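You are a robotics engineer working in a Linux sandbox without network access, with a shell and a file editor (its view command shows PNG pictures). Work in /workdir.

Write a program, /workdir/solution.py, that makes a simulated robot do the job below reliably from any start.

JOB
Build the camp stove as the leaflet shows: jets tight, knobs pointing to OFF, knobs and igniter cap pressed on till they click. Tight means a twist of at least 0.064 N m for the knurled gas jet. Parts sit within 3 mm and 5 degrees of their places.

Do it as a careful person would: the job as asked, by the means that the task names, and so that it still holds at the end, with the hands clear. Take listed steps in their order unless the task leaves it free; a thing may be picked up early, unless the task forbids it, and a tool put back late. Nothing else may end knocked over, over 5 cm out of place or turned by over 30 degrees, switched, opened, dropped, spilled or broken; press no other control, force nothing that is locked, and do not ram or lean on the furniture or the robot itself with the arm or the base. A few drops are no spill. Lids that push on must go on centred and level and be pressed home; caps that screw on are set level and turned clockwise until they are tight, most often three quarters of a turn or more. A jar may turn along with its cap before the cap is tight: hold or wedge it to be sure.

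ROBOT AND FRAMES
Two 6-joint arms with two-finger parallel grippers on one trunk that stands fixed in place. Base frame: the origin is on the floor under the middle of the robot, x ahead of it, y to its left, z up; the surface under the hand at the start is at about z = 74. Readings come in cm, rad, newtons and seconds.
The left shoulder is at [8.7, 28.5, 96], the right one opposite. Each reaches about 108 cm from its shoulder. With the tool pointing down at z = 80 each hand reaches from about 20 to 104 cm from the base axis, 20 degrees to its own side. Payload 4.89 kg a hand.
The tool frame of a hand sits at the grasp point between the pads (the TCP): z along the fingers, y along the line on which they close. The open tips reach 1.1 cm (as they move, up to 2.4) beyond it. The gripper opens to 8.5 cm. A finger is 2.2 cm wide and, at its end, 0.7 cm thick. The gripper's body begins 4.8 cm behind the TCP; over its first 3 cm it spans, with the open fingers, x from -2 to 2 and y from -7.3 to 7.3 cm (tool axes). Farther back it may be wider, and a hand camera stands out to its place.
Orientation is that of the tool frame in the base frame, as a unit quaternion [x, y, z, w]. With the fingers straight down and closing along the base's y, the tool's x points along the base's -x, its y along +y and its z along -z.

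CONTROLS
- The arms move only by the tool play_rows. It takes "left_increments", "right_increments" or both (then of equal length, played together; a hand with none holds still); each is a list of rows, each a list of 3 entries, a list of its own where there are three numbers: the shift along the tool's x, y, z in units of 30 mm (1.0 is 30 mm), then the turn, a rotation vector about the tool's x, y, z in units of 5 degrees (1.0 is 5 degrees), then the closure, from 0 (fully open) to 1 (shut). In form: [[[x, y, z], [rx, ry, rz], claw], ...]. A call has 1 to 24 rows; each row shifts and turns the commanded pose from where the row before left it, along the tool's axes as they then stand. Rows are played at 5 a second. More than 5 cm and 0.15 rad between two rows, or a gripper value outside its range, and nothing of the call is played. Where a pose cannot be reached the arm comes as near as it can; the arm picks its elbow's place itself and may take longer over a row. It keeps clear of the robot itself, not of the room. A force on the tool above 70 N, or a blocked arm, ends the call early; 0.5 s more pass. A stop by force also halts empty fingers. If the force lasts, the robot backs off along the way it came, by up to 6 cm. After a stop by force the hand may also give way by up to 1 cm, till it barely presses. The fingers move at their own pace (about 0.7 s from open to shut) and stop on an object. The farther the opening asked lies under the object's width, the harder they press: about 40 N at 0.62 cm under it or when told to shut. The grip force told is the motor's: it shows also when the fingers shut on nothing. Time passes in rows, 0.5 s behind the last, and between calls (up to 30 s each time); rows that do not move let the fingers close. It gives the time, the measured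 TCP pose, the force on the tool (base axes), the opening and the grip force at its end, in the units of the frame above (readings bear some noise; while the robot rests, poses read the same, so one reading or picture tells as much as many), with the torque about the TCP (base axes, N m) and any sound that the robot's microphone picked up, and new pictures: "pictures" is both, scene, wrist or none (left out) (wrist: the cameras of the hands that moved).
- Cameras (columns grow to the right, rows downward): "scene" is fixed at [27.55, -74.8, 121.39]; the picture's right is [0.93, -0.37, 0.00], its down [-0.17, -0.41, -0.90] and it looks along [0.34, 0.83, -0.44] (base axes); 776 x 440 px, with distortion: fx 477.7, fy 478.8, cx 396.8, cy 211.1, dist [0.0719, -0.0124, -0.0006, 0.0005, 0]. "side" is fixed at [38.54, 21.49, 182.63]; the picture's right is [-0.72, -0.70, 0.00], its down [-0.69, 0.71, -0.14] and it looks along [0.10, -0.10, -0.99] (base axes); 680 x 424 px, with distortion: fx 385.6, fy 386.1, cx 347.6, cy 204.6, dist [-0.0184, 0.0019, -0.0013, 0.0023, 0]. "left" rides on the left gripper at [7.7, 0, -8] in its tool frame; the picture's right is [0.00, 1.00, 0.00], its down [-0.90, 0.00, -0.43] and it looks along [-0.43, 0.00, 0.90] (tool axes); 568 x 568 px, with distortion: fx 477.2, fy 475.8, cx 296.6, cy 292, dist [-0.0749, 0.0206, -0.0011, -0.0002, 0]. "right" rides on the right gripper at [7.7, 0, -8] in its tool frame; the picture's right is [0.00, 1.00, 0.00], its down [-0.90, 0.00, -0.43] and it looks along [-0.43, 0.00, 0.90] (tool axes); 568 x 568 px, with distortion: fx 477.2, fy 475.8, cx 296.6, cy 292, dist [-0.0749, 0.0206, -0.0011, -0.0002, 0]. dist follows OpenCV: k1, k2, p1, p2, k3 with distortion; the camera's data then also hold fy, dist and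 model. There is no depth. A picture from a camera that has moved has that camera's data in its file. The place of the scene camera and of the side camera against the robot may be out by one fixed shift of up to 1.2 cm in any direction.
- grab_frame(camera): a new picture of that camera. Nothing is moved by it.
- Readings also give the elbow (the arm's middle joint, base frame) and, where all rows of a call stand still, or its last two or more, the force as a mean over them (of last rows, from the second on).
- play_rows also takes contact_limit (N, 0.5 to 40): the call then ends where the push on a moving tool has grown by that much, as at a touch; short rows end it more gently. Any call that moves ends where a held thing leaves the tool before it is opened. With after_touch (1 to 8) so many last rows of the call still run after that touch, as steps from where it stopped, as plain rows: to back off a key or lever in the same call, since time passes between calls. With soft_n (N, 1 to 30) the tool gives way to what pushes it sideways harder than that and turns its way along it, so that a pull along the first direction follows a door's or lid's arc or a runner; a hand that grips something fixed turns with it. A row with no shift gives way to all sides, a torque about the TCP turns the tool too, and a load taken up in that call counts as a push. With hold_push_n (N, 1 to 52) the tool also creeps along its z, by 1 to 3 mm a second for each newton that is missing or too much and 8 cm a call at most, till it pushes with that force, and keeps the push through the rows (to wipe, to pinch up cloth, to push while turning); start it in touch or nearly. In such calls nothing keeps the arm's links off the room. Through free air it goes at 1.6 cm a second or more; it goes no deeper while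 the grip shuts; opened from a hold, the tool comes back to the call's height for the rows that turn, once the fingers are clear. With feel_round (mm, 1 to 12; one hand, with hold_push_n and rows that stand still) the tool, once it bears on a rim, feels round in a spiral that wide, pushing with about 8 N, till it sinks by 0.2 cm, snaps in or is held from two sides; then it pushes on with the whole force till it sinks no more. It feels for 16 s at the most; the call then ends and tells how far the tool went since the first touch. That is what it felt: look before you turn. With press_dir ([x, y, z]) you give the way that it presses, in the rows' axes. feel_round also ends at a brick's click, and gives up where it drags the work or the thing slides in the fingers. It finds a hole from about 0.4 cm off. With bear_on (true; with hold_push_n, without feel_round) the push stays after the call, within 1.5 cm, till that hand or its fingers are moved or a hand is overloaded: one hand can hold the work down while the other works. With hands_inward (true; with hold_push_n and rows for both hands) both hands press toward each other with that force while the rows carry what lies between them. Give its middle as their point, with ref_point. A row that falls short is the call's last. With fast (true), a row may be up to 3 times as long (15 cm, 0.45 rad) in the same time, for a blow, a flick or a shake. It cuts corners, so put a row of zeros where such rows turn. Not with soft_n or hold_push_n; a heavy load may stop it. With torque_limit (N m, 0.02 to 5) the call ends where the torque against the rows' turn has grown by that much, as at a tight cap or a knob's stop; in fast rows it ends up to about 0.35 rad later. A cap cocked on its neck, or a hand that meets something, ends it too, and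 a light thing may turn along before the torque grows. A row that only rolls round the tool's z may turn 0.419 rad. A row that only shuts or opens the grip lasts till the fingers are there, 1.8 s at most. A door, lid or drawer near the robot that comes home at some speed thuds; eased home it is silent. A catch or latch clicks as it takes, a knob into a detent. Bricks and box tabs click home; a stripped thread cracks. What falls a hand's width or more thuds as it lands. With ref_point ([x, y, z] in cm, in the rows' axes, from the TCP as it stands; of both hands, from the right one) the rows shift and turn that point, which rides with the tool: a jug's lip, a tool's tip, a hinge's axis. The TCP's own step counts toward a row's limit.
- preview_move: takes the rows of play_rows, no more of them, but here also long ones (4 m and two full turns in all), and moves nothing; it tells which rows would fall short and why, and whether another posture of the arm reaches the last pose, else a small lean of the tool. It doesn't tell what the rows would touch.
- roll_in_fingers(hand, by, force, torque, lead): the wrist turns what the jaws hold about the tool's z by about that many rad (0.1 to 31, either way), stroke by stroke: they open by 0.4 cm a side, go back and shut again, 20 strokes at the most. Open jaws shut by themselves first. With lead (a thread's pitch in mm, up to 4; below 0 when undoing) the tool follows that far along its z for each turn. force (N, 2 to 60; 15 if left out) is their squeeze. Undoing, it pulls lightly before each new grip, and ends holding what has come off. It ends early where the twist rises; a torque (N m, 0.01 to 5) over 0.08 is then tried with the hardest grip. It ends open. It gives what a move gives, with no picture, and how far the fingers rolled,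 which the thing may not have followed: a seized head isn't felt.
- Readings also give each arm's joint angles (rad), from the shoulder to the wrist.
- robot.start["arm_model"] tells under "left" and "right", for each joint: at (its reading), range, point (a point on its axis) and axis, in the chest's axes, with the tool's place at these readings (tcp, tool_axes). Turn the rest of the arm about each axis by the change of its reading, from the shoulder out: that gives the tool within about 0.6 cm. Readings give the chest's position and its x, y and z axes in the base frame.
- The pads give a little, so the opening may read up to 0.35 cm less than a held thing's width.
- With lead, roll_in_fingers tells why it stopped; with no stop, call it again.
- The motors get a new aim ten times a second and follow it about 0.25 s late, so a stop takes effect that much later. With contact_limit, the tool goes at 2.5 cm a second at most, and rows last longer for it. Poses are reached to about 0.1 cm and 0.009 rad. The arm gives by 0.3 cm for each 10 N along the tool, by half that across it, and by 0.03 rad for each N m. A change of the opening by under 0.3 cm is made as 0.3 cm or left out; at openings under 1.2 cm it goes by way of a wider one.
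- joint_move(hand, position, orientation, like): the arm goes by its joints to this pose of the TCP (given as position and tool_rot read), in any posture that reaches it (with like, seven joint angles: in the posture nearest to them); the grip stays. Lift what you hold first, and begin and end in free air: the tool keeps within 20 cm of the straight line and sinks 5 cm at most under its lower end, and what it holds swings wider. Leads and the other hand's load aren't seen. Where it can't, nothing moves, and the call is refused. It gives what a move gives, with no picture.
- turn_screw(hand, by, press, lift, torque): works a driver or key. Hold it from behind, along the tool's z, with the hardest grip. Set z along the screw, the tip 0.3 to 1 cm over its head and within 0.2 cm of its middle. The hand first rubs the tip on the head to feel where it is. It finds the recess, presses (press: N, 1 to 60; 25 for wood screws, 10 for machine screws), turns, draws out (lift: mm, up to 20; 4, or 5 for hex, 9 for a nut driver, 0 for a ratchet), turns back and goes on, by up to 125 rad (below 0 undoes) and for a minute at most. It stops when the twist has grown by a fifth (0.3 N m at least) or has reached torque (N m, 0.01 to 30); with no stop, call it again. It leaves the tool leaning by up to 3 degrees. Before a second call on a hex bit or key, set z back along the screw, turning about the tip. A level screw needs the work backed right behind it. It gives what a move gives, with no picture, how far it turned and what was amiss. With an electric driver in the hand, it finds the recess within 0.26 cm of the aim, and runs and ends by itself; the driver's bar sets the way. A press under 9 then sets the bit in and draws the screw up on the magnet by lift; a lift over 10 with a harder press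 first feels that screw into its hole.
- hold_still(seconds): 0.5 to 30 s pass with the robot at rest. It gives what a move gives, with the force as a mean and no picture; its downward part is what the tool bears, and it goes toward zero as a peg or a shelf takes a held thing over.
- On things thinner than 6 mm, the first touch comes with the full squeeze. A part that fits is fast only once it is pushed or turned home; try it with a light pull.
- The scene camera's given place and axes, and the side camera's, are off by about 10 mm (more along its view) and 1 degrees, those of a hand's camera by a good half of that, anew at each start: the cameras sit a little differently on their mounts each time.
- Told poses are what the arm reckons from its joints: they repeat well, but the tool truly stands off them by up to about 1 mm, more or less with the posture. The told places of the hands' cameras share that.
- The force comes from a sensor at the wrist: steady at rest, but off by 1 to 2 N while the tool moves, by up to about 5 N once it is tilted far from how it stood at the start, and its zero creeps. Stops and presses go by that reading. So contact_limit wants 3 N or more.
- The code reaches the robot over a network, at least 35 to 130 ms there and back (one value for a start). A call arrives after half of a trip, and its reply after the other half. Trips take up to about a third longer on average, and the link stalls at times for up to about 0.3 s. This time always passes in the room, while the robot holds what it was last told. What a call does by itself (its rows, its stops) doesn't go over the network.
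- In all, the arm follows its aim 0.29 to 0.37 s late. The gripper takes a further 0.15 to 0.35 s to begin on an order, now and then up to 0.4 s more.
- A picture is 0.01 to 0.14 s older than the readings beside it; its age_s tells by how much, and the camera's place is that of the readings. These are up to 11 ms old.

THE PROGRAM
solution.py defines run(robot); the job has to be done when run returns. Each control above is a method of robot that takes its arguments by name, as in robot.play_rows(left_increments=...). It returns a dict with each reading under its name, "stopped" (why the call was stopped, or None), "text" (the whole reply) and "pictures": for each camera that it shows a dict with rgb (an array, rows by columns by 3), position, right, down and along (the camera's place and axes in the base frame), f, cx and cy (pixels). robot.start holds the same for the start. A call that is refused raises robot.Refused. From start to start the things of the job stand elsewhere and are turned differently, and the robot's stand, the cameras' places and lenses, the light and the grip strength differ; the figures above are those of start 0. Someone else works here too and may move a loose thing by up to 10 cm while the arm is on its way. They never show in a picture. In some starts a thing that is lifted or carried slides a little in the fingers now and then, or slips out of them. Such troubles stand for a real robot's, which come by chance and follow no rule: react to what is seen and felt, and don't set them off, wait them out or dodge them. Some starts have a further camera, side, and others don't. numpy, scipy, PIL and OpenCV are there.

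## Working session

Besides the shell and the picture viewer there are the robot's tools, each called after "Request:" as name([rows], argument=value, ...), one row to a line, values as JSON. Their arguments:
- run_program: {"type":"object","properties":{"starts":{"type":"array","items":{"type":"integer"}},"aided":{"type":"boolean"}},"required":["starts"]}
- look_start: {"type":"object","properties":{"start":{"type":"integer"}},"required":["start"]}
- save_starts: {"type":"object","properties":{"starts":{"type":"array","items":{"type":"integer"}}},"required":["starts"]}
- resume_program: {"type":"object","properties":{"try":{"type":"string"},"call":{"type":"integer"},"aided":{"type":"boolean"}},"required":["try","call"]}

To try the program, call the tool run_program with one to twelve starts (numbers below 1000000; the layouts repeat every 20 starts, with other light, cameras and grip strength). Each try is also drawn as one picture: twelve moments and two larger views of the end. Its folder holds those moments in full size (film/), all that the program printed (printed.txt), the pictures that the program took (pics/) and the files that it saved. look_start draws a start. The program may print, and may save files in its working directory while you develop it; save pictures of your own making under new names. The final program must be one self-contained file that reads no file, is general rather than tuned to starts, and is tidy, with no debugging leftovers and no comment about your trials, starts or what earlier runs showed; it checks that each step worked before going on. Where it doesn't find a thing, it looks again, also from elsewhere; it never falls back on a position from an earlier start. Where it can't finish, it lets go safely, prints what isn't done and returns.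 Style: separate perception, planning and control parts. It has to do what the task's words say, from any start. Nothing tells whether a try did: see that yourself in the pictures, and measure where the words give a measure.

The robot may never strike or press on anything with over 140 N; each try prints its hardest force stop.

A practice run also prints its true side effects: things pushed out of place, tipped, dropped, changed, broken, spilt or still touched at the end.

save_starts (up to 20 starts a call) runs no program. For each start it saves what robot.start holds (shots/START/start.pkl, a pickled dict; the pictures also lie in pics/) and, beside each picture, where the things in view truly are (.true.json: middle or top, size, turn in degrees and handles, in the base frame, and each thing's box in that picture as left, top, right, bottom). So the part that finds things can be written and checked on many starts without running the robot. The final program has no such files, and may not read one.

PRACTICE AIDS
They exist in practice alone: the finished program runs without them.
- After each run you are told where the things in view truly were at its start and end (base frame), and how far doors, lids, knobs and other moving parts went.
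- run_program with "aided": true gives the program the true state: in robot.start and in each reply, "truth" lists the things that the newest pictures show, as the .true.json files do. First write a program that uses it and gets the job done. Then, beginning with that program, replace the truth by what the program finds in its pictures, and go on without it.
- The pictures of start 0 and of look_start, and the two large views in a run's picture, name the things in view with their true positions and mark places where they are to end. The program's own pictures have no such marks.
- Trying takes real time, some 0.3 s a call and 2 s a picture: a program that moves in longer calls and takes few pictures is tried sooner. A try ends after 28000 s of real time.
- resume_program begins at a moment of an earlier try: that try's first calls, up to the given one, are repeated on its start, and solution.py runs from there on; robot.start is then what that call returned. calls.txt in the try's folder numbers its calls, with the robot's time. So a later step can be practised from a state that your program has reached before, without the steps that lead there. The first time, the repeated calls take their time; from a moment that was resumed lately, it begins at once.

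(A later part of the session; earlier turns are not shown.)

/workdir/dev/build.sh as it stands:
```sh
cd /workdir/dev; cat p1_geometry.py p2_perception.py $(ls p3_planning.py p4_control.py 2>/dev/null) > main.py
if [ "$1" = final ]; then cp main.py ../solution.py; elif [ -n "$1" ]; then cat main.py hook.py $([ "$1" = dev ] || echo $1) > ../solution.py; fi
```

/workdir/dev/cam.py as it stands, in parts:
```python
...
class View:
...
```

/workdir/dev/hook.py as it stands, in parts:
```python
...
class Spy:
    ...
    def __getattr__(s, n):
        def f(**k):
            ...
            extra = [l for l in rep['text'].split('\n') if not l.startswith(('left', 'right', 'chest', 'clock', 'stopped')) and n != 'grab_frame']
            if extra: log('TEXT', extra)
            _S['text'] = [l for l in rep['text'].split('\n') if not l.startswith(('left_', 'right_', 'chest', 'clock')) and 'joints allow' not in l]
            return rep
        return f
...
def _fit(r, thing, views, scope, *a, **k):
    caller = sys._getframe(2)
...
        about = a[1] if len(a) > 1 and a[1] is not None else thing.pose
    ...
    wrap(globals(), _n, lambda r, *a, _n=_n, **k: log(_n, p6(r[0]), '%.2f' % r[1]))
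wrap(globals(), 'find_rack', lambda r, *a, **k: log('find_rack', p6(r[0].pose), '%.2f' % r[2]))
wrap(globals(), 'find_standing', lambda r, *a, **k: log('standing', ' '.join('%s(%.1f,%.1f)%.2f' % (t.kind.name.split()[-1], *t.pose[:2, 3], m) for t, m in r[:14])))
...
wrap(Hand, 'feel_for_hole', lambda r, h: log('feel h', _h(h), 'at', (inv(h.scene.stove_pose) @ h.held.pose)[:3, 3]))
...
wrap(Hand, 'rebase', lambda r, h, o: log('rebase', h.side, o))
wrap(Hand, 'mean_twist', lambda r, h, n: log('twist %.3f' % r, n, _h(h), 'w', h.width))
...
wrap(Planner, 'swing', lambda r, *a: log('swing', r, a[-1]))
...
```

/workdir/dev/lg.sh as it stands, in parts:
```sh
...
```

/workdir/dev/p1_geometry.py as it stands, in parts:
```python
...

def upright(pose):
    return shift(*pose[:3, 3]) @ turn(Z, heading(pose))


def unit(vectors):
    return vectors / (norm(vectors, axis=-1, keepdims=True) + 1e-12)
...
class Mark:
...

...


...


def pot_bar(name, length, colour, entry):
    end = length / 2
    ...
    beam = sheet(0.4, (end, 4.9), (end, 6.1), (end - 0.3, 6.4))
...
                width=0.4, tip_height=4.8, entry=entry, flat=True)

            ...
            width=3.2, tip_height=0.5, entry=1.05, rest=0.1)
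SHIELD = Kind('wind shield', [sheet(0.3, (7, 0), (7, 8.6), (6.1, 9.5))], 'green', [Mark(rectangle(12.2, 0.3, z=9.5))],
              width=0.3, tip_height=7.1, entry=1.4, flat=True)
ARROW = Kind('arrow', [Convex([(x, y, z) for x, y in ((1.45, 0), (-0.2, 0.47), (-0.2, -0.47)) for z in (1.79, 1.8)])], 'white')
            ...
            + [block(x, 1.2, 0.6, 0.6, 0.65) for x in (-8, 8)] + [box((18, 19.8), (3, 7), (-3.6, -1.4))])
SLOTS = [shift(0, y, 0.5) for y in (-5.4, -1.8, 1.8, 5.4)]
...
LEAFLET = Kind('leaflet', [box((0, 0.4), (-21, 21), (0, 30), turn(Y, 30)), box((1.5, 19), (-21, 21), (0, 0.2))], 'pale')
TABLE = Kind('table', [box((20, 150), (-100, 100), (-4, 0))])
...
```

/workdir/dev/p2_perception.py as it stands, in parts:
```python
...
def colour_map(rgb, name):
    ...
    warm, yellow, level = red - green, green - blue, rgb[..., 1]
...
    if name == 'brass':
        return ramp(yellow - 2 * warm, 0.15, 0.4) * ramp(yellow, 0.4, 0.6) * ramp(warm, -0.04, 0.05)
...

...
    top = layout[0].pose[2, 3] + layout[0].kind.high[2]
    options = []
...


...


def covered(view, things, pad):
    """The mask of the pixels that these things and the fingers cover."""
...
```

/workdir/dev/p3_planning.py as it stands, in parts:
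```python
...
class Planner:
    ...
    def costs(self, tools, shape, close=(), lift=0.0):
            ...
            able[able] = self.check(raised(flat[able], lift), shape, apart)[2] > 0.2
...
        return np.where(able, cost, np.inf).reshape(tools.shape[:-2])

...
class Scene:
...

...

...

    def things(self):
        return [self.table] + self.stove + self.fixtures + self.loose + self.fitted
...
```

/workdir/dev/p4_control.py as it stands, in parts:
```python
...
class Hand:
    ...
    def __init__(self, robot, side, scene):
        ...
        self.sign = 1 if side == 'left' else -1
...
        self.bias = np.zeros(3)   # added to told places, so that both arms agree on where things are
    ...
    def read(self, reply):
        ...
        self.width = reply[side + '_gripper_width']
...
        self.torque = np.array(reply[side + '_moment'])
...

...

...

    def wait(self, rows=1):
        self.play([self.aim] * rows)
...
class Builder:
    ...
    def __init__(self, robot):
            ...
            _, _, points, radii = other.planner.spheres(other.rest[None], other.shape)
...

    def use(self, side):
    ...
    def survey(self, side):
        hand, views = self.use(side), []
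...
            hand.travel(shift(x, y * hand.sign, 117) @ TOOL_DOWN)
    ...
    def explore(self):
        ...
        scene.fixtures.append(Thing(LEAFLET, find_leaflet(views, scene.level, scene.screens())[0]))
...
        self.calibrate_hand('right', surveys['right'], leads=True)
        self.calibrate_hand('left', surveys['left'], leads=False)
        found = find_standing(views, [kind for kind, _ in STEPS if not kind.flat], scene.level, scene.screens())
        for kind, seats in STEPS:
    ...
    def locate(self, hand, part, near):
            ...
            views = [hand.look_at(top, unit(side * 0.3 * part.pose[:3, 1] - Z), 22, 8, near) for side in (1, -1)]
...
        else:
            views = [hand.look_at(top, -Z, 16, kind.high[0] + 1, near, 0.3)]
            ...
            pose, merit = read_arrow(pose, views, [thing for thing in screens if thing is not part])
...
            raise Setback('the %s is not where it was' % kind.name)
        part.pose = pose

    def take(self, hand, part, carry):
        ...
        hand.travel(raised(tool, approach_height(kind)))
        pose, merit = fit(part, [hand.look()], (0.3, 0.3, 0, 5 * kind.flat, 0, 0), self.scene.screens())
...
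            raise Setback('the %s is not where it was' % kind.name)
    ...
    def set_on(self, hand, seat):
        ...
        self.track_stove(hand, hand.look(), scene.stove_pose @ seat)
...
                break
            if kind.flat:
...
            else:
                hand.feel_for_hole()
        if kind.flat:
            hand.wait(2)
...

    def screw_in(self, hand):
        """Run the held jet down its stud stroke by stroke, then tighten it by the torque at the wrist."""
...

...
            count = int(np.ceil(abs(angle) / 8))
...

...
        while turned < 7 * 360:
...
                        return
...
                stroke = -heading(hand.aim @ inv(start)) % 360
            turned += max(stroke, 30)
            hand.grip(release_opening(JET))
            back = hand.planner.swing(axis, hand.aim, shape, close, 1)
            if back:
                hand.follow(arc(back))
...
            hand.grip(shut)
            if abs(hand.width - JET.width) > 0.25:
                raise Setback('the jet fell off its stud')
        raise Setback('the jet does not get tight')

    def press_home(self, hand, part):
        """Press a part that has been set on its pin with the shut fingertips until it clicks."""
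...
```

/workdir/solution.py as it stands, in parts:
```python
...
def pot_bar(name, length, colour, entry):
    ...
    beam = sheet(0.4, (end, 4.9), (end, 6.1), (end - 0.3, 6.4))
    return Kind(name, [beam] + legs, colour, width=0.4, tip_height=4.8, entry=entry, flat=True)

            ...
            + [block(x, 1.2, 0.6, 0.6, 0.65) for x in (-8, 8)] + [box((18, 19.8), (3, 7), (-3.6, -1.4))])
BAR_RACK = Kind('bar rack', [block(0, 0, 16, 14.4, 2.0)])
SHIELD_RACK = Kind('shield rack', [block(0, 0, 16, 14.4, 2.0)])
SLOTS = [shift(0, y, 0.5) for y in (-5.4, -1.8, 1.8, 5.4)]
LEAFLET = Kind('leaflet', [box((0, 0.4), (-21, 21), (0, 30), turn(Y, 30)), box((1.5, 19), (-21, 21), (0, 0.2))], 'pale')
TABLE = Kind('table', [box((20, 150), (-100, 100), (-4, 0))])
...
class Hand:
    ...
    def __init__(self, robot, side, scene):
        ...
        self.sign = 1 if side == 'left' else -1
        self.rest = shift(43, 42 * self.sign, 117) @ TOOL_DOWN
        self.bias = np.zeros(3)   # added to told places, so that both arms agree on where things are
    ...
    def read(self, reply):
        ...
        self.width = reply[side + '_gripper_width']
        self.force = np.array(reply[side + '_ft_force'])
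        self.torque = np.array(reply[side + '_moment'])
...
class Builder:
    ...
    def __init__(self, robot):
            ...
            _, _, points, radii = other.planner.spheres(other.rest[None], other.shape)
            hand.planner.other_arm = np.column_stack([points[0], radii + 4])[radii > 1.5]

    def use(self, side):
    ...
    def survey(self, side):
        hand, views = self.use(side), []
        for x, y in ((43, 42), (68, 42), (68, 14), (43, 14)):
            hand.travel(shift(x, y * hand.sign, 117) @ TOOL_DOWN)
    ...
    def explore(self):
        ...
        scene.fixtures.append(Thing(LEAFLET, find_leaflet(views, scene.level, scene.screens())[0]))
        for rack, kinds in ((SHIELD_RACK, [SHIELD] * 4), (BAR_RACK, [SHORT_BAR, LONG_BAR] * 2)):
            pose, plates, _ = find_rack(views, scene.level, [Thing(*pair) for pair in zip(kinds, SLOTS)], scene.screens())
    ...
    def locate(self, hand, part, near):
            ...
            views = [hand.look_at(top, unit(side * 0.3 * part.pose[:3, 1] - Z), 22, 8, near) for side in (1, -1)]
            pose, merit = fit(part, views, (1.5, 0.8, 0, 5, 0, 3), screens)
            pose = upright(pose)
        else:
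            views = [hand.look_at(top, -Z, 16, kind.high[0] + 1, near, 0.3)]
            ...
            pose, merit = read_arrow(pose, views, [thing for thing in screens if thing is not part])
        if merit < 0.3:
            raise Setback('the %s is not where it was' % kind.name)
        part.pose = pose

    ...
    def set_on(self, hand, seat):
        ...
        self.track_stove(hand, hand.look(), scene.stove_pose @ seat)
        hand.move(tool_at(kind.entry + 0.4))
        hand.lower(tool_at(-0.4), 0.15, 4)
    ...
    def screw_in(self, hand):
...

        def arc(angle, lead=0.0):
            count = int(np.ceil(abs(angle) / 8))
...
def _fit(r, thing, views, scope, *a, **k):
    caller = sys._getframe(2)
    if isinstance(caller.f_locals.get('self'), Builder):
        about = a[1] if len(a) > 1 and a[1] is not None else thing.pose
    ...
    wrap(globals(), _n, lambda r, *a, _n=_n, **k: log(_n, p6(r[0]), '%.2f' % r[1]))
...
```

View /tmp/g.png

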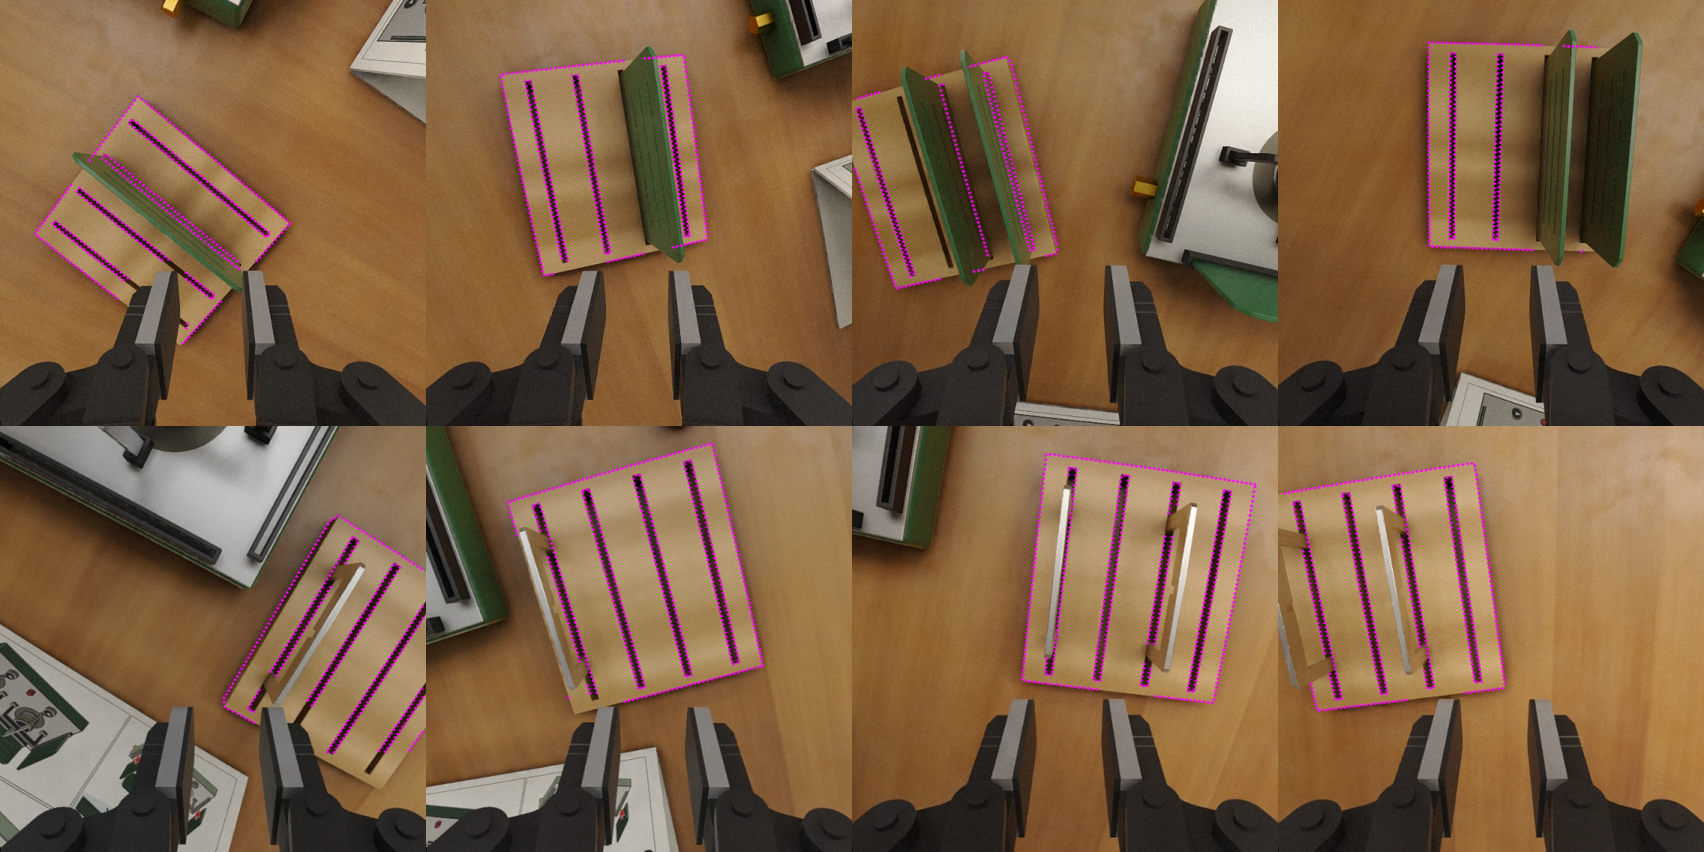

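```bash
cd /workdir/dev
python - <<'E'
s=open('p1_geometry.py').read()
s=s.replace('''def pot_bar(name''','''def rectangle(length, width, y=0.0, z=0.0):
    return np.array([(a * length / 2, y + b * width / 2, z) for a, b in ((-1, -1), (1, -1), (1, 1), (-1, 1))])


def rack(name, slot_width):
    return Kind(name, [block(0, 0, 16, 14.6, 2.0)], 'any',
                [Mark(rectangle(14.6, slot_width, slot[1, 3], 2.0), sign=1) for slot in SLOTS])


def pot_bar(name''')
s=s.replace("return Kind(name, [beam] + legs, colour, width=0.4, tip_height=4.8, entry=entry, flat=True)",
 "return Kind(name, [beam] + legs, colour, [Mark(rectangle(length - 0.6, 0.4, z=6.4))],\n                width=0.4, tip_height=4.8, entry=entry, flat=True)")
s=s.replace("(6.1, 9.5))], 'green',\n","(6.1, 9.5))], 'green', [Mark(rectangle(12.2, 0.3, z=9.5))],\n")
s=s.replace('''BAR_RACK = Kind('bar rack', [block(0, 0, 16, 14.4, 2.0)])
SHIELD_RACK = Kind('shield rack', [block(0, 0, 16, 14.4, 2.0)])
SLOTS = [shift(0, y, 0.5) for y in (-5.4, -1.8, 1.8, 5.4)]
''','''SLOTS = [shift(0, y, 0.5) for y in (-5.4, -1.8, 1.8, 5.4)]
BAR_RACK, SHIELD_RACK = rack('bar rack', 0.52), rack('shield rack', 0.42)
RACKS = {SHIELD_RACK: [SHIELD] * 4, BAR_RACK: [SHORT_BAR, LONG_BAR] * 2}
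''')
s=s.replace('''def unit(vectors):''','''def upright(pose):
    return shift(*pose[:3, 3]) @ turn(Z, heading(pose))


def unit(vectors):''')
open('p1_geometry.py','w').write(s)

s=open('p2_perception.py').read()
s=s.replace('''    if name == 'brass':''','''    if name == 'any':
        return np.ones_like(level)
    if name == 'brass':''')
a=s.index('def find_rack'); b=s.index('def covered')
s=s[:a]+'''def find_rack(views, table, kind, others):
    """A rack with the plates in its slots, and their mean support."""
    layout = [Thing(plate, slot) for plate, slot in zip(RACKS[kind], SLOTS)]
    top = layout[0].pose[2, 3] + layout[0].kind.high[2]
    options = []
    for guess in Floor(0.3).match(views, layout, table, [top - 0.2, top - 1.2], 1.7, range(0, 360, 4), others):
        plates = [Thing(plate.kind, guess @ plate.pose) for plate in layout]
        pose, merit = fit(Thing(kind, guess), views, (1.5, 1.2, 0, 0, 0, 5), others + plates)
        rack = Thing(kind, pose)
        fits = [fit_in_slot(Thing(plate.kind, pose @ plate.pose), views, others + [rack]) for plate in layout]
        options.append((rack, [Thing(plate.kind, found) for plate, (found, _) in zip(layout, fits)],
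                        np.mean([merit] + [merit for _, merit in fits])))
    return max(options, key=lambda option: option[2])


def fit_in_slot(plate, views, others):
    """A plate may have slid along its slot and may lean in it; returns its pose as if it stood straight."""
    pose, merit = fit(plate, views, (1.3, 0.05, 0, 5, 0, 0), others)
    return plate.pose @ shift((inv(plate.pose) @ pose)[0, 3]), merit


'''+s[b:]
open('p2_perception.py','w').write(s)

s=open('p3_planning.py').read()
s=s.replace("        cost = 2.5 * ramp(gap, 1.0, 0.2) + ramp(reserve, 5, 0) + (roll / 180) ** 2\n",
"        across = -np.sign(self.kinematics.base[1]) * flat[:, 1, 3]\n        cost = 2.5 * ramp(gap, 1.0, 0.2) + ramp(reserve, 5, 0) + (roll / 180) ** 2 + 4 * ramp(across, 5, 45)\n")
s=s.replace('''    def things(self):''','''    def rack_of(self, part):
        """The rack that a plate stands in, if any."""
        foot = part.pose[None, :3, 3] + 0.3 * Z
        racks = [thing for thing in self.fixtures if thing.kind in RACKS and thing.distance(foot)[0] < 0]
        return racks[0] if racks and part.kind.flat and lean(part.pose) < 10 else None

    def place_rack(self, rack, pose):
        for thing in [part for part in self.loose if self.rack_of(part) is rack]:
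            thing.pose = pose @ inv(rack.pose) @ thing.pose
        rack.pose = pose

    def things(self):''')
open('p3_planning.py','w').write(s)

s=open('p4_control.py').read()
s=s.replace('''def upright(pose):
    return shift(*pose[:3, 3]) @ turn(Z, heading(pose))


''','')
s=s.replace('''            hand.planner.other_arm = np.column_stack([points[0], radii + 4])[radii > 1.5]
''','''            spheres = np.column_stack([points[0], radii + 4])[radii > 1.5]
            hand.planner.other_arm = np.vstack([spheres, np.r_[other.rest[:3, 3], 11]])
''')
s=s.replace("self.rest = shift(43, 42 * self.sign, 117) @ TOOL_DOWN","self.rest = shift(43, 46 * self.sign, 117) @ TOOL_DOWN")
s=s.replace("for x, y in ((43, 42), (68, 42), (68, 14), (43, 14)):","for x, y in ((43, 46), (68, 42), (68, 14), (43, 14)):")
a=s.index("        for rack, kinds in ((SHIELD_RACK"); b=s.index("        self.calibrate_hand('right'")
s=s[:a]+'''        for kind in RACKS:
            rack, plates, _ = find_rack(views, scene.level, kind, scene.screens())
            scene.fixtures.append(rack)
            scene.loose += plates
'''+s[b:]
s=s.replace('''            pose, merit = fit(part, views, (1.5, 0.8, 0, 5, 0, 3), screens)
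            pose = upright(pose)
''','''            rack = self.scene.rack_of(part)
            self.scene.place_rack(rack, fit(rack, views, (1.5, 1.2, 0, 0, 0, 4), screens)[0])
            pose, merit = fit_in_slot(part, views, screens)
''')
s=s.replace('''        if merit < 0.3:
            raise Setback('the %s is not where it was' % kind.name)
        part.pose''','''        if merit < 0.27:
            raise Setback('the %s is not where it was' % kind.name)
        part.pose''')
s=s.replace('''(0.3, 0.3, 0, 5 * kind.flat, 0, 0), self.scene.screens())
        if merit < 0.25:''','''(0.3, 0.3, 0, 5 * kind.flat, 0, 0), self.scene.screens())
        if merit < 0.2:''')
# force reading + raster
s=s.replace("self.force = np.array(reply[side + '_ft_force'])","self.force = np.array(reply.get(side + '_mean force', reply[side + '_ft_force']))")
s=s.replace('''    def wait(self, rows=1):''','''    def rub(self, frame, size):
        """Bear lightly on a rim and rub to and fro along the frame's y, in lanes side by side along its x."""
        start, axes = self.aim, frame[:3, :3]
        offsets = [(0, 0)] + [(lane * size / 2.5, (-1) ** index * across * size)
                              for index, lane in enumerate((0, 1, -1, 2, -2)) for across in (-1, -0.33, 0.33, 1)] + [(0, 0)] * 3
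        self.play([shift(*(axes @ (x, y, 0) - 0.13 * Z)) @ start for x, y in offsets])

    def ease(self, free_force):
        """Step aside by as much as the arm is bent sideways."""
        push = (self.force - free_force) * (1, 1, 0)
        if norm(push) > 1:
            self.play([shift(*push / max(30, norm(push) / 0.25)) @ self.aim] * 3)

    def wait(self, rows=1):''')
a=s.index("        hand.move(tool_at(kind.entry + 0.4))"); b=s.index("    def screw_in")
s=s[:a]+'''        hand.move(tool_at(kind.entry + 0.35))
        free_force = hand.force
        for attempt in range(5):
            hand.lower(tool_at(-0.4), *((0.08, 3) if kind.flat else (0.15, 4)))
            if height() < kind.rest + (0.12 if kind is JET else 0.2) or attempt == (4 if kind.flat else 2):
                break
            if kind.flat:
                hand.rub(scene.stove_pose @ seat, 0.2 + 0.05 * attempt)
                hand.ease(free_force)
            else:
                hand.feel_for_hole()
        if kind.flat:
            hand.wait(2)
            hand.ease(free_force)

'''+s[b:]
a=s.index("        def arc(angle, lead"); b=s.index("    def press_home")
s=s[:a]+'''        def arc(angle):
            count = int(np.ceil(abs(angle) / 8))
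            return [axis @ turn(Z, angle * share) @ inv(axis) @ hand.aim for share in np.arange(1, count + 1) / count]

        slack = [hand.mean_twist(2)]
        while turned < 7 * 360:
            stroke, start = hand.planner.swing(axis, hand.aim, shape, close, -1), hand.aim
            if stroke and hand.play(arc(-stroke), torque_limit=0.06):
                for _ in range(min(14, hand.planner.swing(axis, hand.aim, shape, close, -1) // 3)):
                    if hand.torque[2] - np.mean(slack) > 0.06 and hand.mean_twist(5) - np.mean(slack) > 0.082:
                        return
                    hand.play(arc(-3))
                stroke = -heading(hand.aim @ inv(start)) % 360
            turned += max(stroke, 30)
            hand.grip(release_opening(JET))
            back = hand.planner.swing(axis, hand.aim, shape, close, 1)
            if back:
                hand.follow(arc(back))
            sunk = hand.held.pose[2, 3] - self.scene.stove_pose[2, 3] - max(JET.rest - turned / 3600, 0)
            hand.play([raised(hand.aim, -np.clip(sunk, 0, 0.2))])
            slack.append((hand.torque[2] + hand.mean_twist(1)) / 2)
            hand.grip(shut)
            if abs(hand.width - JET.width) > 0.25:
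                raise Setback('the jet fell off its stud')
        raise Setback('the jet does not get tight')

'''+s[b:]
open('p4_control.py','w').write(s)
s=open('hook.py').read()
s=s.replace("lambda r, *a, **k: log('find_rack', p6(r[0]), '%.2f' % r[2])","lambda r, *a, **k: log('find_rack', p6(r[0].pose), '%.2f' % r[2])")
s=s.replace("if isinstance(caller.f_locals.get('self'), Builder):","if isinstance(caller.f_locals.get('self'), Builder) or caller.f_code.co_name == 'fit_in_slot' and len(views) < 4:")
s=s.replace("wrap(Hand, 'rebase'","wrap(Hand, 'rub', lambda r, h, f, s: log('rub h', _h(h), 'f', h.force @ f[:3, :3], 'm', h.torque @ f[:3, :3]))\nwrap(Hand, 'rebase'")
s=s.replace("wrap(Hand, 'follow', lambda r, h, p: r or log('ASTRAY', p6(p[-1]), p6(h.pose)))","wrap(Hand, 'follow', lambda r, h, p: r or log('ASTRAY', p6(p[-1]), p6(h.pose), _S['text']))")
s=s.replace("            if extra: log('TEXT', extra)","            if extra: log('TEXT', extra)\n            _S['text'] = [l for l in rep['text'].split('\\n') if not l.startswith(('left_', 'right_', 'chest', 'clock')) and 'joints allow' not in l]")
open('hook.py','w').write(s)
E
sh build.sh; cat > /tmp/t6.py <<'E'
import sys; sys.path.insert(0,'/workdir/dev')
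from off import *
for s in map(int,sys.argv[1:]):
    cams,S=pickle.load(open(f'/tmp/sv{s}.pkl','rb')); T=truth(s); t=time.time()
    A=[pk(f'/workdir/runs/010_start{s}/sv_{h}{i}.pkl',cams[h]) for h in 'lr' for i in range(4)]
    known=[Thing(CASE,S),Thing(FITTINGS,S)]
    for k in RACKS:
        r,pl,m=find_rack(A,74,k,known); known+=[r]+pl
        e=[min(((inv(p.pose)@np.r_[x['centre'],1])[:2] for x in T if x['name']==p.kind.name),key=norm) for p in pl]
        print(s,k.name,round(m,2),np.array(e).ravel(),round(time.time()-t,1),end=' | ')
    print()
E
(python /tmp/t6.py 0 1 2 3 4 5 > /tmp/a & python /tmp/t6.py 6 7 8 9 10 11 > /tmp/b; wait); cat /tmp/a /tmp/b
```

```text
0 shield rack 0.5 [-0.09  0.34 -0.16  0.39 -0.1   0.36 -0.15  0.41] 7.7 | 0 bar rack 0.47 [ 0.08 -0.9   0.14 -0.88  0.01 -0.87 -0.15 -0.86] 23.6 | 
1 shield rack 0.49 [0.3  0.09 0.27 0.14 0.39 0.11 0.27 0.06] 5.9 | 1 bar rack 0.38 [-0.33 -0.39  0.06 -0.39 -0.15 -0.39 -0.2  -0.39] 20.0 | 
2 shield rack 0.54 [ 0.18 -0.62 -0.17 -0.61  0.07 -0.61 -0.14 -0.61] 6.5 | 2 bar rack 0.5 [0.21 0.18 0.36 0.19 0.21 0.11 0.34 0.12] 21.0 | 
3 shield rack 0.46 [-0.09 -0.42 -0.11 -0.48 -0.07 -0.46 -0.06 -0.43] 9.2 | 3 bar rack 0.4 [ 0.05  0.23 -0.01  0.27  0.02  0.3  -0.32  0.34] 24.8 | 
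4 shield rack 0.46 [0.32 0.34 0.34 0.35 0.36 0.35 0.13 0.36] 6.1 | 4 bar rack 0.43 [ 0.62 -0.04  0.66 -0.04  0.57 -0.02  0.21 -0.02] 21.9 | 
5 shield rack 0.48 [-0.23  0.09 -0.17  0.08 -0.09  0.15  0.12  0.14] 6.5 | 5 bar rack 0.49 [-0.11 -0.39 -0.29 -0.36 -0.05 -0.35 -0.24 -0.33] 14.4 | 
6 shield rack 0.47 [-0.12  0.76 -0.06  0.67  0.16  0.68  0.28  0.69] 8.0 | 6 bar rack 0.36 [ 0.15 -0.74 -0.17 -0.72 -0.23 -0.72  0.07 -0.71] 21.0 | 
7 shield rack 0.39 [-0.15 -0.17 -0.03 -0.16 -0.01 -0.14 -0.15 -0.23] 6.0 | 7 bar rack 0.38 [-0.31  0.04 -0.41  0.05 -0.24  0.06 -0.27 -0.02] 20.3 | 
8 shield rack 0.56 [ 0.21 -0.34  0.15 -0.4   0.17 -0.38  0.16 -0.35] 6.8 | 8 bar rack 0.52 [-0.08 -0.06 -0.08 -0.02 -0.06  0.01  0.04  0.05] 21.3 | 
9 shield rack 0.4 [-0.06  0.92 -0.27  0.92 -0.18  0.92 -0.34  0.92] 5.3 | 9 bar rack 0.44 [0.24 0.69 0.17 0.69 0.39 0.69 0.12 0.69] 15.3 | 
10 shield rack 0.43 [-0.15 -0.07 -0.14 -0.06 -0.12 -0.06 -0.07 -0.05] 6.9 | 10 bar rack 0.52 [-0.01 -0.24  0.01 -0.23 -0.   -0.24  0.34 -0.23] 18.3 | 
11 shield rack 0.43 [0.44 0.54 0.4  0.55 0.39 0.56 0.5  0.57] 7.7 | 11 bar rack 0.49 [-0.45  0.03 -0.51  0.03 -0.17  0.03 -0.19  0.03] 18.2 | 
```

```bash
cd /workdir/dev && python - <<'E'
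s=open('p4_control.py').read()
s=s.replace('''        found = find_standing(views, [kind for''','''        for rack in scene.fixtures[1:]:
            scene.place_rack(rack, fit(rack, views, (1.5, 1.2, 0, 0, 0, 4), scene.screens())[0])
        found = find_standing(views, [kind for''')
open('p4_control.py','w').write(s)
E
cat > x1.py <<'E'
def _build(b):
    b.explore(); scene = b.scene
    for kind, seats in ((LONG_BAR, BURNERS), (SHIELD, STEPS[-1][1][2:])):
        for att in range(3):
            try:
                log('=====', kind.name)
                part, carry = b.choose(kind, seats); hand = b.use(carry.side); hand.grip(2.3)
                b.locate(hand, part, carry.source @ carry.grasp)
                carry = plan_carry({hand.side: hand.planner}, scene, part, scene.stove_pose @ seats[0]); seat = inv(scene.stove_pose) @ carry.goal
                b.take(hand, part, carry); break
            except Setback as e: log('SETBACK', e); b.let_go(hand)
        t = kind.width
        modes = dict(A=[t + .33], B=[2.3, t + .2], C=[t + .33, t + .08], D=[2.3, t + .08], E=[2.3, t + .08, t + .45], F=[2.3, t-.06, t + .3])
        try:
            for mode in list(modes) * 3:
                b.set_on(hand, seat); low = hand.aim; ws = []
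                for w in modes[mode]: hand.grip(w); hand.wait(1); ws.append(hand.width)
                f = hand.force @ (scene.stove_pose @ seat)[:3, :3]; off = (inv(scene.stove_pose @ seat) @ hand.pose)[:3, 3]
                hand.grip(2.3); load, hand.load = hand.load, None; part.pose = scene.stove_pose @ seat
                hand.move(raised(low, 3.5)); v = hand.look()
                p, m = fit(part, [v], (0.3, 0.1, 0, 8, 0, 0), scene.screens())
                log('RESULT', kind.name, mode, 'lean %.1f' % untwist(inv(part.pose) @ p)[3], '%.2f' % m, 'w', ws, 'off %.2f' % off[1], 'fy %.1f' % f[1], 'v', v.id)
                hand.move(part.pose @ carry.grasp); hand.grip(0)
                offset = untwist(inv(hand.pose) @ part.pose @ carry.grasp) * (1, 0, 1, 0, 1, 0)
                hand.load = Thing(kind, twist(offset) @ inv(carry.grasp)); hand.rise(3.5)
            b.set_on(hand, seat); hand.grip(2.3); hand.load = None; hand.rise(4); scene.fitted.append(part)
        except Setback as e: log('SETBACK', e); b.let_go(hand)
Builder.build = _build
E
sh build.sh x1.py
```

```text
(no output)
```

Request:
run_program(starts=[3,4,5,6])

```text
start 3: the program ran to its end; ended at 1000 s after 647 calls; force stops 0; side effects: none; picture: runs/012_start3/film.png
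truly, at the start (base frame, cm): stove case middle [61.3, -0.5, 77.1], turned -88.0 degrees; wind shield middle [68.1, -29.1, 79.2], turned 29.0 degrees; wind shield middle [69.8, -32.2, 79.2], turned 29.0 degrees; wind shield middle [71.5, -35.4, 79.2], turned 29.0 degrees; wind shield middle [73.2, -38.6, 79.2], turned 29.0 degrees; long pot bar middle [68.6, 39.3, 77.7], turned 8.0 degrees; short pot bar middle [69.1, 35.7, 77.7], turned 8.0 degrees; burner cup middle [79.6, -3.7, 75.2], turned -157.0 degrees; flame ring middle [48.4, 23.4, 74.7], turned 174.0 degrees; burner cover middle [47.6, 34.9, 74.7], turned 154.0 degrees; long pot bar middle [69.6, 32.1, 77.7], turned 8.0 degrees; short pot bar middle [70.1, 28.5, 77.7], turned 8.0 degrees; burner cup middle [45.7, -21.2, 75.2], turned 164.0 degrees; flame ring middle [46.9, -30.4, 74.7], turned 61.0 degrees; burner cover middle [53.7, -40.4, 74.7], turned -12.0 degrees; knurled gas jet middle [57.0, 32.1, 74.7], turned -98.0 degrees
truly, at the end (base frame, cm): stove case middle [61.3, -0.5, 77.1], turned -88.0 degrees; wind shield middle [61.6, 17.1, 83.5], turned 2.0 degrees; wind shield middle [69.8, -32.2, 79.2], turned 29.0 degrees; wind shield middle [71.5, -35.4, 79.2], turned 29.0 degrees; wind shield middle [73.2, -38.6, 79.2], turned 29.0 degrees; long pot bar middle [61.9, 8.4, 82.0], turned -88.0 degrees; short pot bar middle [69.1, 35.7, 77.7], turned 8.0 degrees; burner cup middle [79.6, -3.7, 75.2], turned -157.0 degrees; flame ring middle [48.4, 23.4, 74.7], turned 174.0 degrees; burner cover middle [47.6, 34.9, 74.7], turned 154.0 degrees; long pot bar middle [69.6, 32.1, 77.7], turned 8.0 degrees; short pot bar middle [70.1, 28.5, 77.7], turned 8.0 degrees; burner cup middle [45.7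, -21.2, 75.2], turned 164.0 degrees; flame ring middle [46.9, -30.4, 74.7], turned 61.0 degrees; burner cover middle [53.7, -40.4, 74.7], turned -12.0 degrees; knurled gas jet middle [57.0, 32.1, 74.7], turned -98.0 degrees

start 4: the program ran to its end; ended at 1074 s after 659 calls; force stops 0; side effects: none; picture: runs/012_start4/film.png
truly, at the start (base frame, cm): stove case middle [80.9, 4.6, 77.1], turned -82.0 degrees; wind shield middle [86.1, -21.3, 79.2], turned 3.0 degrees; wind shield middle [86.3, -24.9, 79.2], turned 3.0 degrees; wind shield middle [86.5, -28.5, 79.2], turned 3.0 degrees; wind shield middle [86.7, -32.1, 79.2], turned 3.0 degrees; long pot bar middle [84.4, 39.7, 77.7], turned 4.0 degrees; short pot bar middle [84.6, 36.1, 77.7], turned 4.0 degrees; burner cup middle [71.1, 50.4, 75.2], turned -23.0 degrees; flame ring middle [68.1, 38.3, 74.7], turned 53.0 degrees; burner cover middle [93.8, 50.6, 74.7], turned -174.0 degrees; long pot bar middle [84.9, 32.5, 77.7], turned 4.0 degrees; short pot bar middle [85.1, 28.9, 77.7], turned 4.0 degrees; burner cup middle [61.6, -19.0, 75.2], turned 107.0 degrees; flame ring middle [77.2, -42.2, 74.7], turned -50.0 degrees; burner cover middle [66.3, -34.6, 74.7], turned -170.0 degrees; knurled gas jet middle [61.6, 27.5, 74.7], turned 169.0 degrees
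truly, at the end (base frame, cm): stove case middle [80.9, 4.6, 77.1], turned -82.0 degrees; wind shield middle [86.1, -21.3, 79.2], turned 3.0 degrees; wind shield middle [79.3, 22.1, 83.5], turned 8.0 degrees; wind shield middle [86.5, -28.5, 79.2], turned 3.0 degrees; wind shield middle [86.7, -32.1, 79.2], turned 3.0 degrees; long pot bar middle [84.4, 39.7, 77.7], turned 4.0 degrees; short pot bar middle [84.6, 36.1, 77.7], turned 4.0 degrees; burner cup middle [71.1, 50.4, 75.2], turned -23.0 degrees; flame ring middle [68.1, 38.3, 74.7], turned 53.0 degrees; burner cover middle [93.8, 50.6, 74.7], turned -174.0 degrees; long pot bar middle [80.9, 13.5, 82.0], turned -82.0 degrees; short pot bar middle [85.1, 28.9, 77.7], turned 4.0 degrees; burner cup middle [61.6, -19.0, 75.2], turned 107.0 degrees; flame ring middle [77.2, -42.2, 74.7], turned -50.0 degrees; burner cover middle [66.3, -34.6, 74.7], turned -170.0 degrees; knurled gas jet middle [61.6, 27.5, 74.7], turned 169.0 degrees

start 5: the program ran to its end; ended at 220 s after 115 calls; force stops 0; side effects: none; picture: runs/012_start5/film.png
truly, at the start (base frame, cm): stove case middle [59.1, 8.8, 77.1], turned -89.0 degrees; wind shield middle [68.5, -15.7, 79.2], turned -12.0 degrees; wind shield middle [67.7, -19.2, 79.2], turned -12.0 degrees; wind shield middle [67.0, -22.8, 79.2], turned -12.0 degrees; wind shield middle [66.2, -26.3, 79.2], turned -12.0 degrees; long pot bar middle [66.1, 43.5, 77.7], turned 6.0 degrees; short pot bar middle [66.5, 39.9, 77.7], turned 6.0 degrees; burner cup middle [53.4, 45.2, 75.2], turned -180.0 degrees; flame ring middle [61.1, 57.8, 74.7], turned 136.0 degrees; burner cover middle [53.2, 34.4, 74.7], turned 138.0 degrees; long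 pot bar middle [66.8, 36.3, 77.7], turned 6.0 degrees; short pot bar middle [67.2, 32.7, 77.7], turned 6.0 degrees; burner cup middle [50.4, -22.3, 75.2], turned -80.0 degrees; flame ring middle [51.0, -32.3, 74.7], turned -163.0 degrees; burner cover middle [41.4, -12.1, 74.7], turned -19.0 degrees; knurled gas jet middle [78.1, 42.2, 74.7], turned 80.0 degrees
truly, at the end (base frame, cm): stove case middle [57.8, 23.5, 77.1], turned -89.0 degrees; wind shield middle [59.7, 26.0, 84.1], turned 5.0 degrees; wind shield middle [67.7, -19.2, 79.2], turned -12.0 degrees; wind shield middle [67.0, -22.8, 79.2], turned -12.0 degrees; wind shield middle [66.2, -26.3, 79.2], turned -12.0 degrees; long pot bar middle [65.8, 55.0, 77.7], turned 1.0 degrees; short pot bar middle [66.1, 51.4, 77.7], turned 1.0 degrees; burner cup middle [54.0, 48.8, 75.2], turned 180.0 degrees; flame ring middle [61.0, 59.6, 74.7], turned 134.0 degrees; burner cover middle [52.7, 44.6, 74.7], turned 131.0 degrees; long pot bar middle [58.6, 32.7, 82.5], turned -90.0 degrees; short pot bar middle [66.4, 44.2, 77.7], turned 1.0 degrees; burner cup middle [50.4, -22.3, 75.2], turned -80.0 degrees; flame ring middle [51.0, -32.3, 74.7], turned -163.0 degrees; burner cover middle [41.4, -12.1, 74.7], turned -19.0 degrees; knurled gas jet middle [78.1, 42.2, 74.7], turned 80.0 degrees

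start 6: the program ran to its end; ended at 1002 s after 635 calls; force stops 0; side effects: none; picture: runs/012_start6/film.png
truly, at the start (base frame, cm): stove case middle [77.6, -1.2, 77.1], turned -91.0 degrees; wind shield middle [93.4, -25.4, 79.2], turned -4.0 degrees; wind shield middle [93.1, -28.9, 79.2], turned -4.0 degrees; wind shield middle [92.9, -32.5, 79.2], turned -4.0 degrees; wind shield middle [92.6, -36.1, 79.2], turned -4.0 degrees; long pot bar middle [84.7, 36.6, 77.7], turned 4.0 degrees; short pot bar middle [85.0, 33.0, 77.7], turned 4.0 degrees; burner cup middle [71.8, 23.6, 75.2], turned -136.0 degrees; flame ring middle [64.0, 28.7, 74.7], turned 91.0 degrees; burner cover middle [67.0, 40.5, 74.7], turned -144.0 degrees; long pot bar middle [85.2, 29.4, 77.7], turned 4.0 degrees; short pot bar middle [85.5, 25.8, 77.7], turned 4.0 degrees; burner cup middle [93.3, -5.5, 75.2], turned -168.0 degrees; flame ring middle [61.2, -20.5, 74.7], turned -161.0 degrees; burner cover middle [67.7, -29.8, 74.7], turned -80.0 degrees; knurled gas jet middle [71.9, 32.0, 74.7], turned 140.0 degrees
truly, at the end (base frame, cm): stove case middle [77.6, -1.2, 77.1], turned -91.0 degrees; wind shield middle [93.4, -25.4, 79.2], turned -4.0 degrees; wind shield middle [93.1, -28.9, 79.2], turned -4.0 degrees; wind shield middle [78.7, 16.8, 83.5], turned -1.0 degrees; wind shield middle [92.6, -36.1, 79.2], turned -4.0 degrees; long pot bar middle [79.3, 7.7, 82.0], turned -91.0 degrees; short pot bar middle [85.0, 33.0, 77.7], turned 4.0 degrees; burner cup middle [71.8, 23.6, 75.2], turned -136.0 degrees; flame ring middle [64.0, 28.7, 74.7], turned 91.0 degrees; burner cover middle [67.0, 40.5, 74.7], turned -144.0 degrees; long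 pot bar middle [85.2, 29.4, 77.7], turned 4.0 degrees; short pot bar middle [85.5, 25.8, 77.7], turned 4.0 degrees; burner cup middle [93.3, -5.5, 75.2], turned -168.0 degrees; flame ring middle [61.2, -20.5, 74.7], turned -161.0 degrees; burner cover middle [67.7, -29.8, 74.7], turned -80.0 degrees; knurled gas jet middle [71.9, 32.0, 74.7], turned 140.0 degrees
```

```bash
cd /workdir; sh dev/lg.sh runs/012_start5/log.txt | cut -c1-260 | head -60; for s in 3 4 6; do grep RESULT runs/012_start$s/log.txt | awk '{k=($4=="long")?7:6; printf "%s%s %s(%s,%s) ", substr($4,1,1),$k,$(k+2),$(k+3),$(NF-4)} END{print ""}'; done
```

```text
 22 55.2 lower True left [0.03 0.02 1.5 ] h z81.20 f [ 0 -0.2 0.9]
 40 94.7 lower True left [ 0.01 -0.04 1.5 ] h z81.20 f [0.1 0.1 1.1]
 54 116.9 fit explore shield rack v [1, 2, 3, 4, 5, 6, 7, 8] d [ 0.27 -0.83 0 0 0 -0.24] merit 0.30
 54 116.9 fit explore bar rack v [1, 2, 3, 4, 5, 6, 7, 8] d [-0.14 -0.41 0 0 0 -0.14] merit 0.56
 54 116.9 ===== long pot bar
 59 129.5 fit locate bar rack v [21, 22] d [0.02 0.2 0 0 0 0.08] merit 0.66
 59 129.5 fit fit_in_slot long pot bar v [21, 22] d [-0.04 0 0 -0.39 0 0 ] merit 0.48
 59 129.5 take left from [ 66.92 36.35 81.72 0 -174.05] to [60.28 17.7 86.02 0 90.52] cost 0.7
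 61 131.8 fit take long pot bar v [23] d [ 0 -0.25 0 -2.36 0 0 ] merit 0.69
 67 143.3 inhand over v 25 [ 0.29 0 0.29 0 -0.14 0 ] 0.63 w 0.38
 69 149.9 lower True left [-0.02 0.02 0.37] h -0.03 f [0 0.1 0.7]
 75 156.6 RESULT long pot bar A lean -7.1 0.54 w [0.8] off 0.03 fy 0.1 v 26
 80 162.7 inhand over v 27 [ 0.22 0 0.51 0 -2.86 0 ] 0.62 w 0.38
 82 169.3 lower True left [0 0.03 0.43] h 0.03 f [-0.1 0 0.7]
 90 177.9 RESULT long pot bar B lean 0.1 0.59 w [2.27, 0.61] off 0.03 fy -0.0 v 28
 93 182.8 STOP (left hand): the held thing left the tool
 93 182.8 SETBACK the part slipped out of the fingers
 95 185.4 ===== wind shield
 100 195.8 fit locate shield rack v [29, 30] d [0.06 0.04 0 0 0 0.1 ] merit 0.52
 100 195.8 fit fit_in_slot wind shield v [29, 30] d [-0.07 0 0 3.17 0 0 ] merit 0.64
 100 195.8 take left from [ 68.47 -16. 84.01 0 167.88] to [ 59.82 26.85 88.31 0 -179.65] cost 1.4
 102 199.8 fit take wind shield v [31] d [0 -0.08 0 3. 0 0 ] merit 0.61
 107 209.8 ASTRAY [ 59.87 26.85 91.79 0 -179.65] [ 59.91 26.31 92.28 2.43 -179.42] []
 108 211.3 ASTRAY [ 59.87 26.85 91.79 0 -179.65] [ 59.87 26.65 92.11 0.57 -179.54] []
 110 212.4 inhand over v 33 [-0.01 0 0.21 0 -4.49 0 ] 0.18 w 0.83
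 111 214.2 ASTRAY [ 59.87 26.85 90.04 0 -179.65] [ 59.82 27.25 89.62 0.98 -179.89] []
 112 215.3 ASTRAY [ 59.87 26.85 90.04 0 -179.65] [ 59.83 27.07 89.74 0.57 -179.65] []
 112 215.3 SETBACK the arm fell short of its aim
 114 218.7 ASTRAY [ 59.83 27.07 93.74 0.57 -179.65] [ 59.92 27.25 93.65 2. -179.99] []
 115 219.8 end real 261 cpu 30
lA 6.9(0.60,0.03) lB -0.6(0.57,0.02) lC 7.0(0.61,0.01) lD -7.1(0.53,0.00) lE -7.2(0.56,0.02) lF 0.2(0.55,-0.00) lA 6.8(0.60,-0.01) lB -0.5(0.54,0.02) lC 7.0(0.61,-0.01) lD -0.2(0.55,0.00) lE -7.3(0.54,0.04) lF -0.2(0.58,0.01) lA -0.4(0.55,0.02) lB -0.5(0.58,0.03) lC -0.5(0.54,0.01) lD 7.0(0.58,0.01) lE -0.4(0.54,0.01) lF -0.1(0.56,-0.00) wA -0.3(0.60,0.04) wB 5.6(0.65,0.01) wC 5.7(0.65,-0.02) wD -5.6(0.59,-0.01) wE -2.3(0.56,0.03) wF 5.5(0.65,0.00) wA -5.7(0.55,-0.04) wB 0.2(0.67,-0.00) wC -0.1(0.59,0.01) wD -0.2(0.64,0.07) wE -0.6(0.57,0.01) wF 0.1(0.70,-0.01) wA 1.2(0.69,-0.01) wB -0.0(0.56,-0.03) wC -5.7(0.55,0.00) wD 5.7(0.65,0.01) wE 5.5(0.64,-0.05) wF -5.6(0.59,-0.00) 
lA -7.2(0.57,-0.04) lB -0.1(0.57,0.01) lC -7.0(0.54,-0.02) lD -7.0(0.53,-0.00) lE -7.1(0.53,0.01) lF -7.2(0.53,-0.03) lA -1.7(0.59,0.02) lB -0.1(0.55,-0.00) lC 0.1(0.58,-0.02) lD -7.1(0.53,-0.01) lE -7.2(0.56,0.02) lF 0.0(0.54,0.01) lA -0.3(0.55,0.01) lB -7.1(0.55,-0.01) lC -0.0(0.56,0.00) lD -0.3(0.55,-0.00) lE -0.1(0.56,-0.01) lF -7.1(0.53,-0.01) wA -1.9(0.60,0.11) wB -5.9(0.59,0.05) wC -5.9(0.58,0.03) wD -0.0(0.62,0.03) wE 5.6(0.56,0.01) wF -0.1(0.64,-0.01) wA -0.4(0.64,0.02) wB -1.3(0.63,-0.00) wC 0.1(0.63,0.02) wD -6.0(0.58,0.06) wE -0.1(0.61,0.03) wF 0.2(0.63,0.01) wA 0.1(0.64,-0.01) wB -0.0(0.64,0.01) wC -0.4(0.64,0.06) wD 5.7(0.58,-0.00) wE -0.4(0.61,0.06) wF 5.5(0.57,0.04) 
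lA 0.1(0.54,0.08) lB 0.0(0.54,0.04) lC 0.2(0.51,0.01) lD 0.2(0.53,0.01) lE 0.1(0.51,0.01) lF 0.1(0.53,-0.00) lA 7.2(0.59,-0.00) lB 0.3(0.55,0.01) lC 0.4(0.54,0.04) lD 7.5(0.58,-0.01) lE 0.7(0.53,-0.06) lF 0.0(0.55,0.02) lA 7.3(0.59,0.06) lB 0.3(0.53,0.04) lC 0.6(0.55,0.01) lD -6.8(0.48,-0.00) lE 0.1(0.51,0.03) lF 2.0(0.49,0.01) wA -2.1(0.66,0.03) wB 0.1(0.70,0.05) wC -6.0(0.64,0.01) wD -0.0(0.70,0.04) wE -0.2(0.59,0.01) wF -1.0(0.54,0.01) wA -0.2(0.66,0.02) wB -0.1(0.69,-0.01) wC 5.7(0.64,0.03) wD 5.8(0.66,0.03) wE -6.0(0.60,0.00) wF 1.5(0.73,-0.00) wA 1.7(0.72,-0.01) wB -1.4(0.67,0.03) wC -5.8(0.63,0.03) wD -6.0(0.60,-0.04) wE -0.1(0.70,0.01) wF 1.1(0.72,-0.06) 
```

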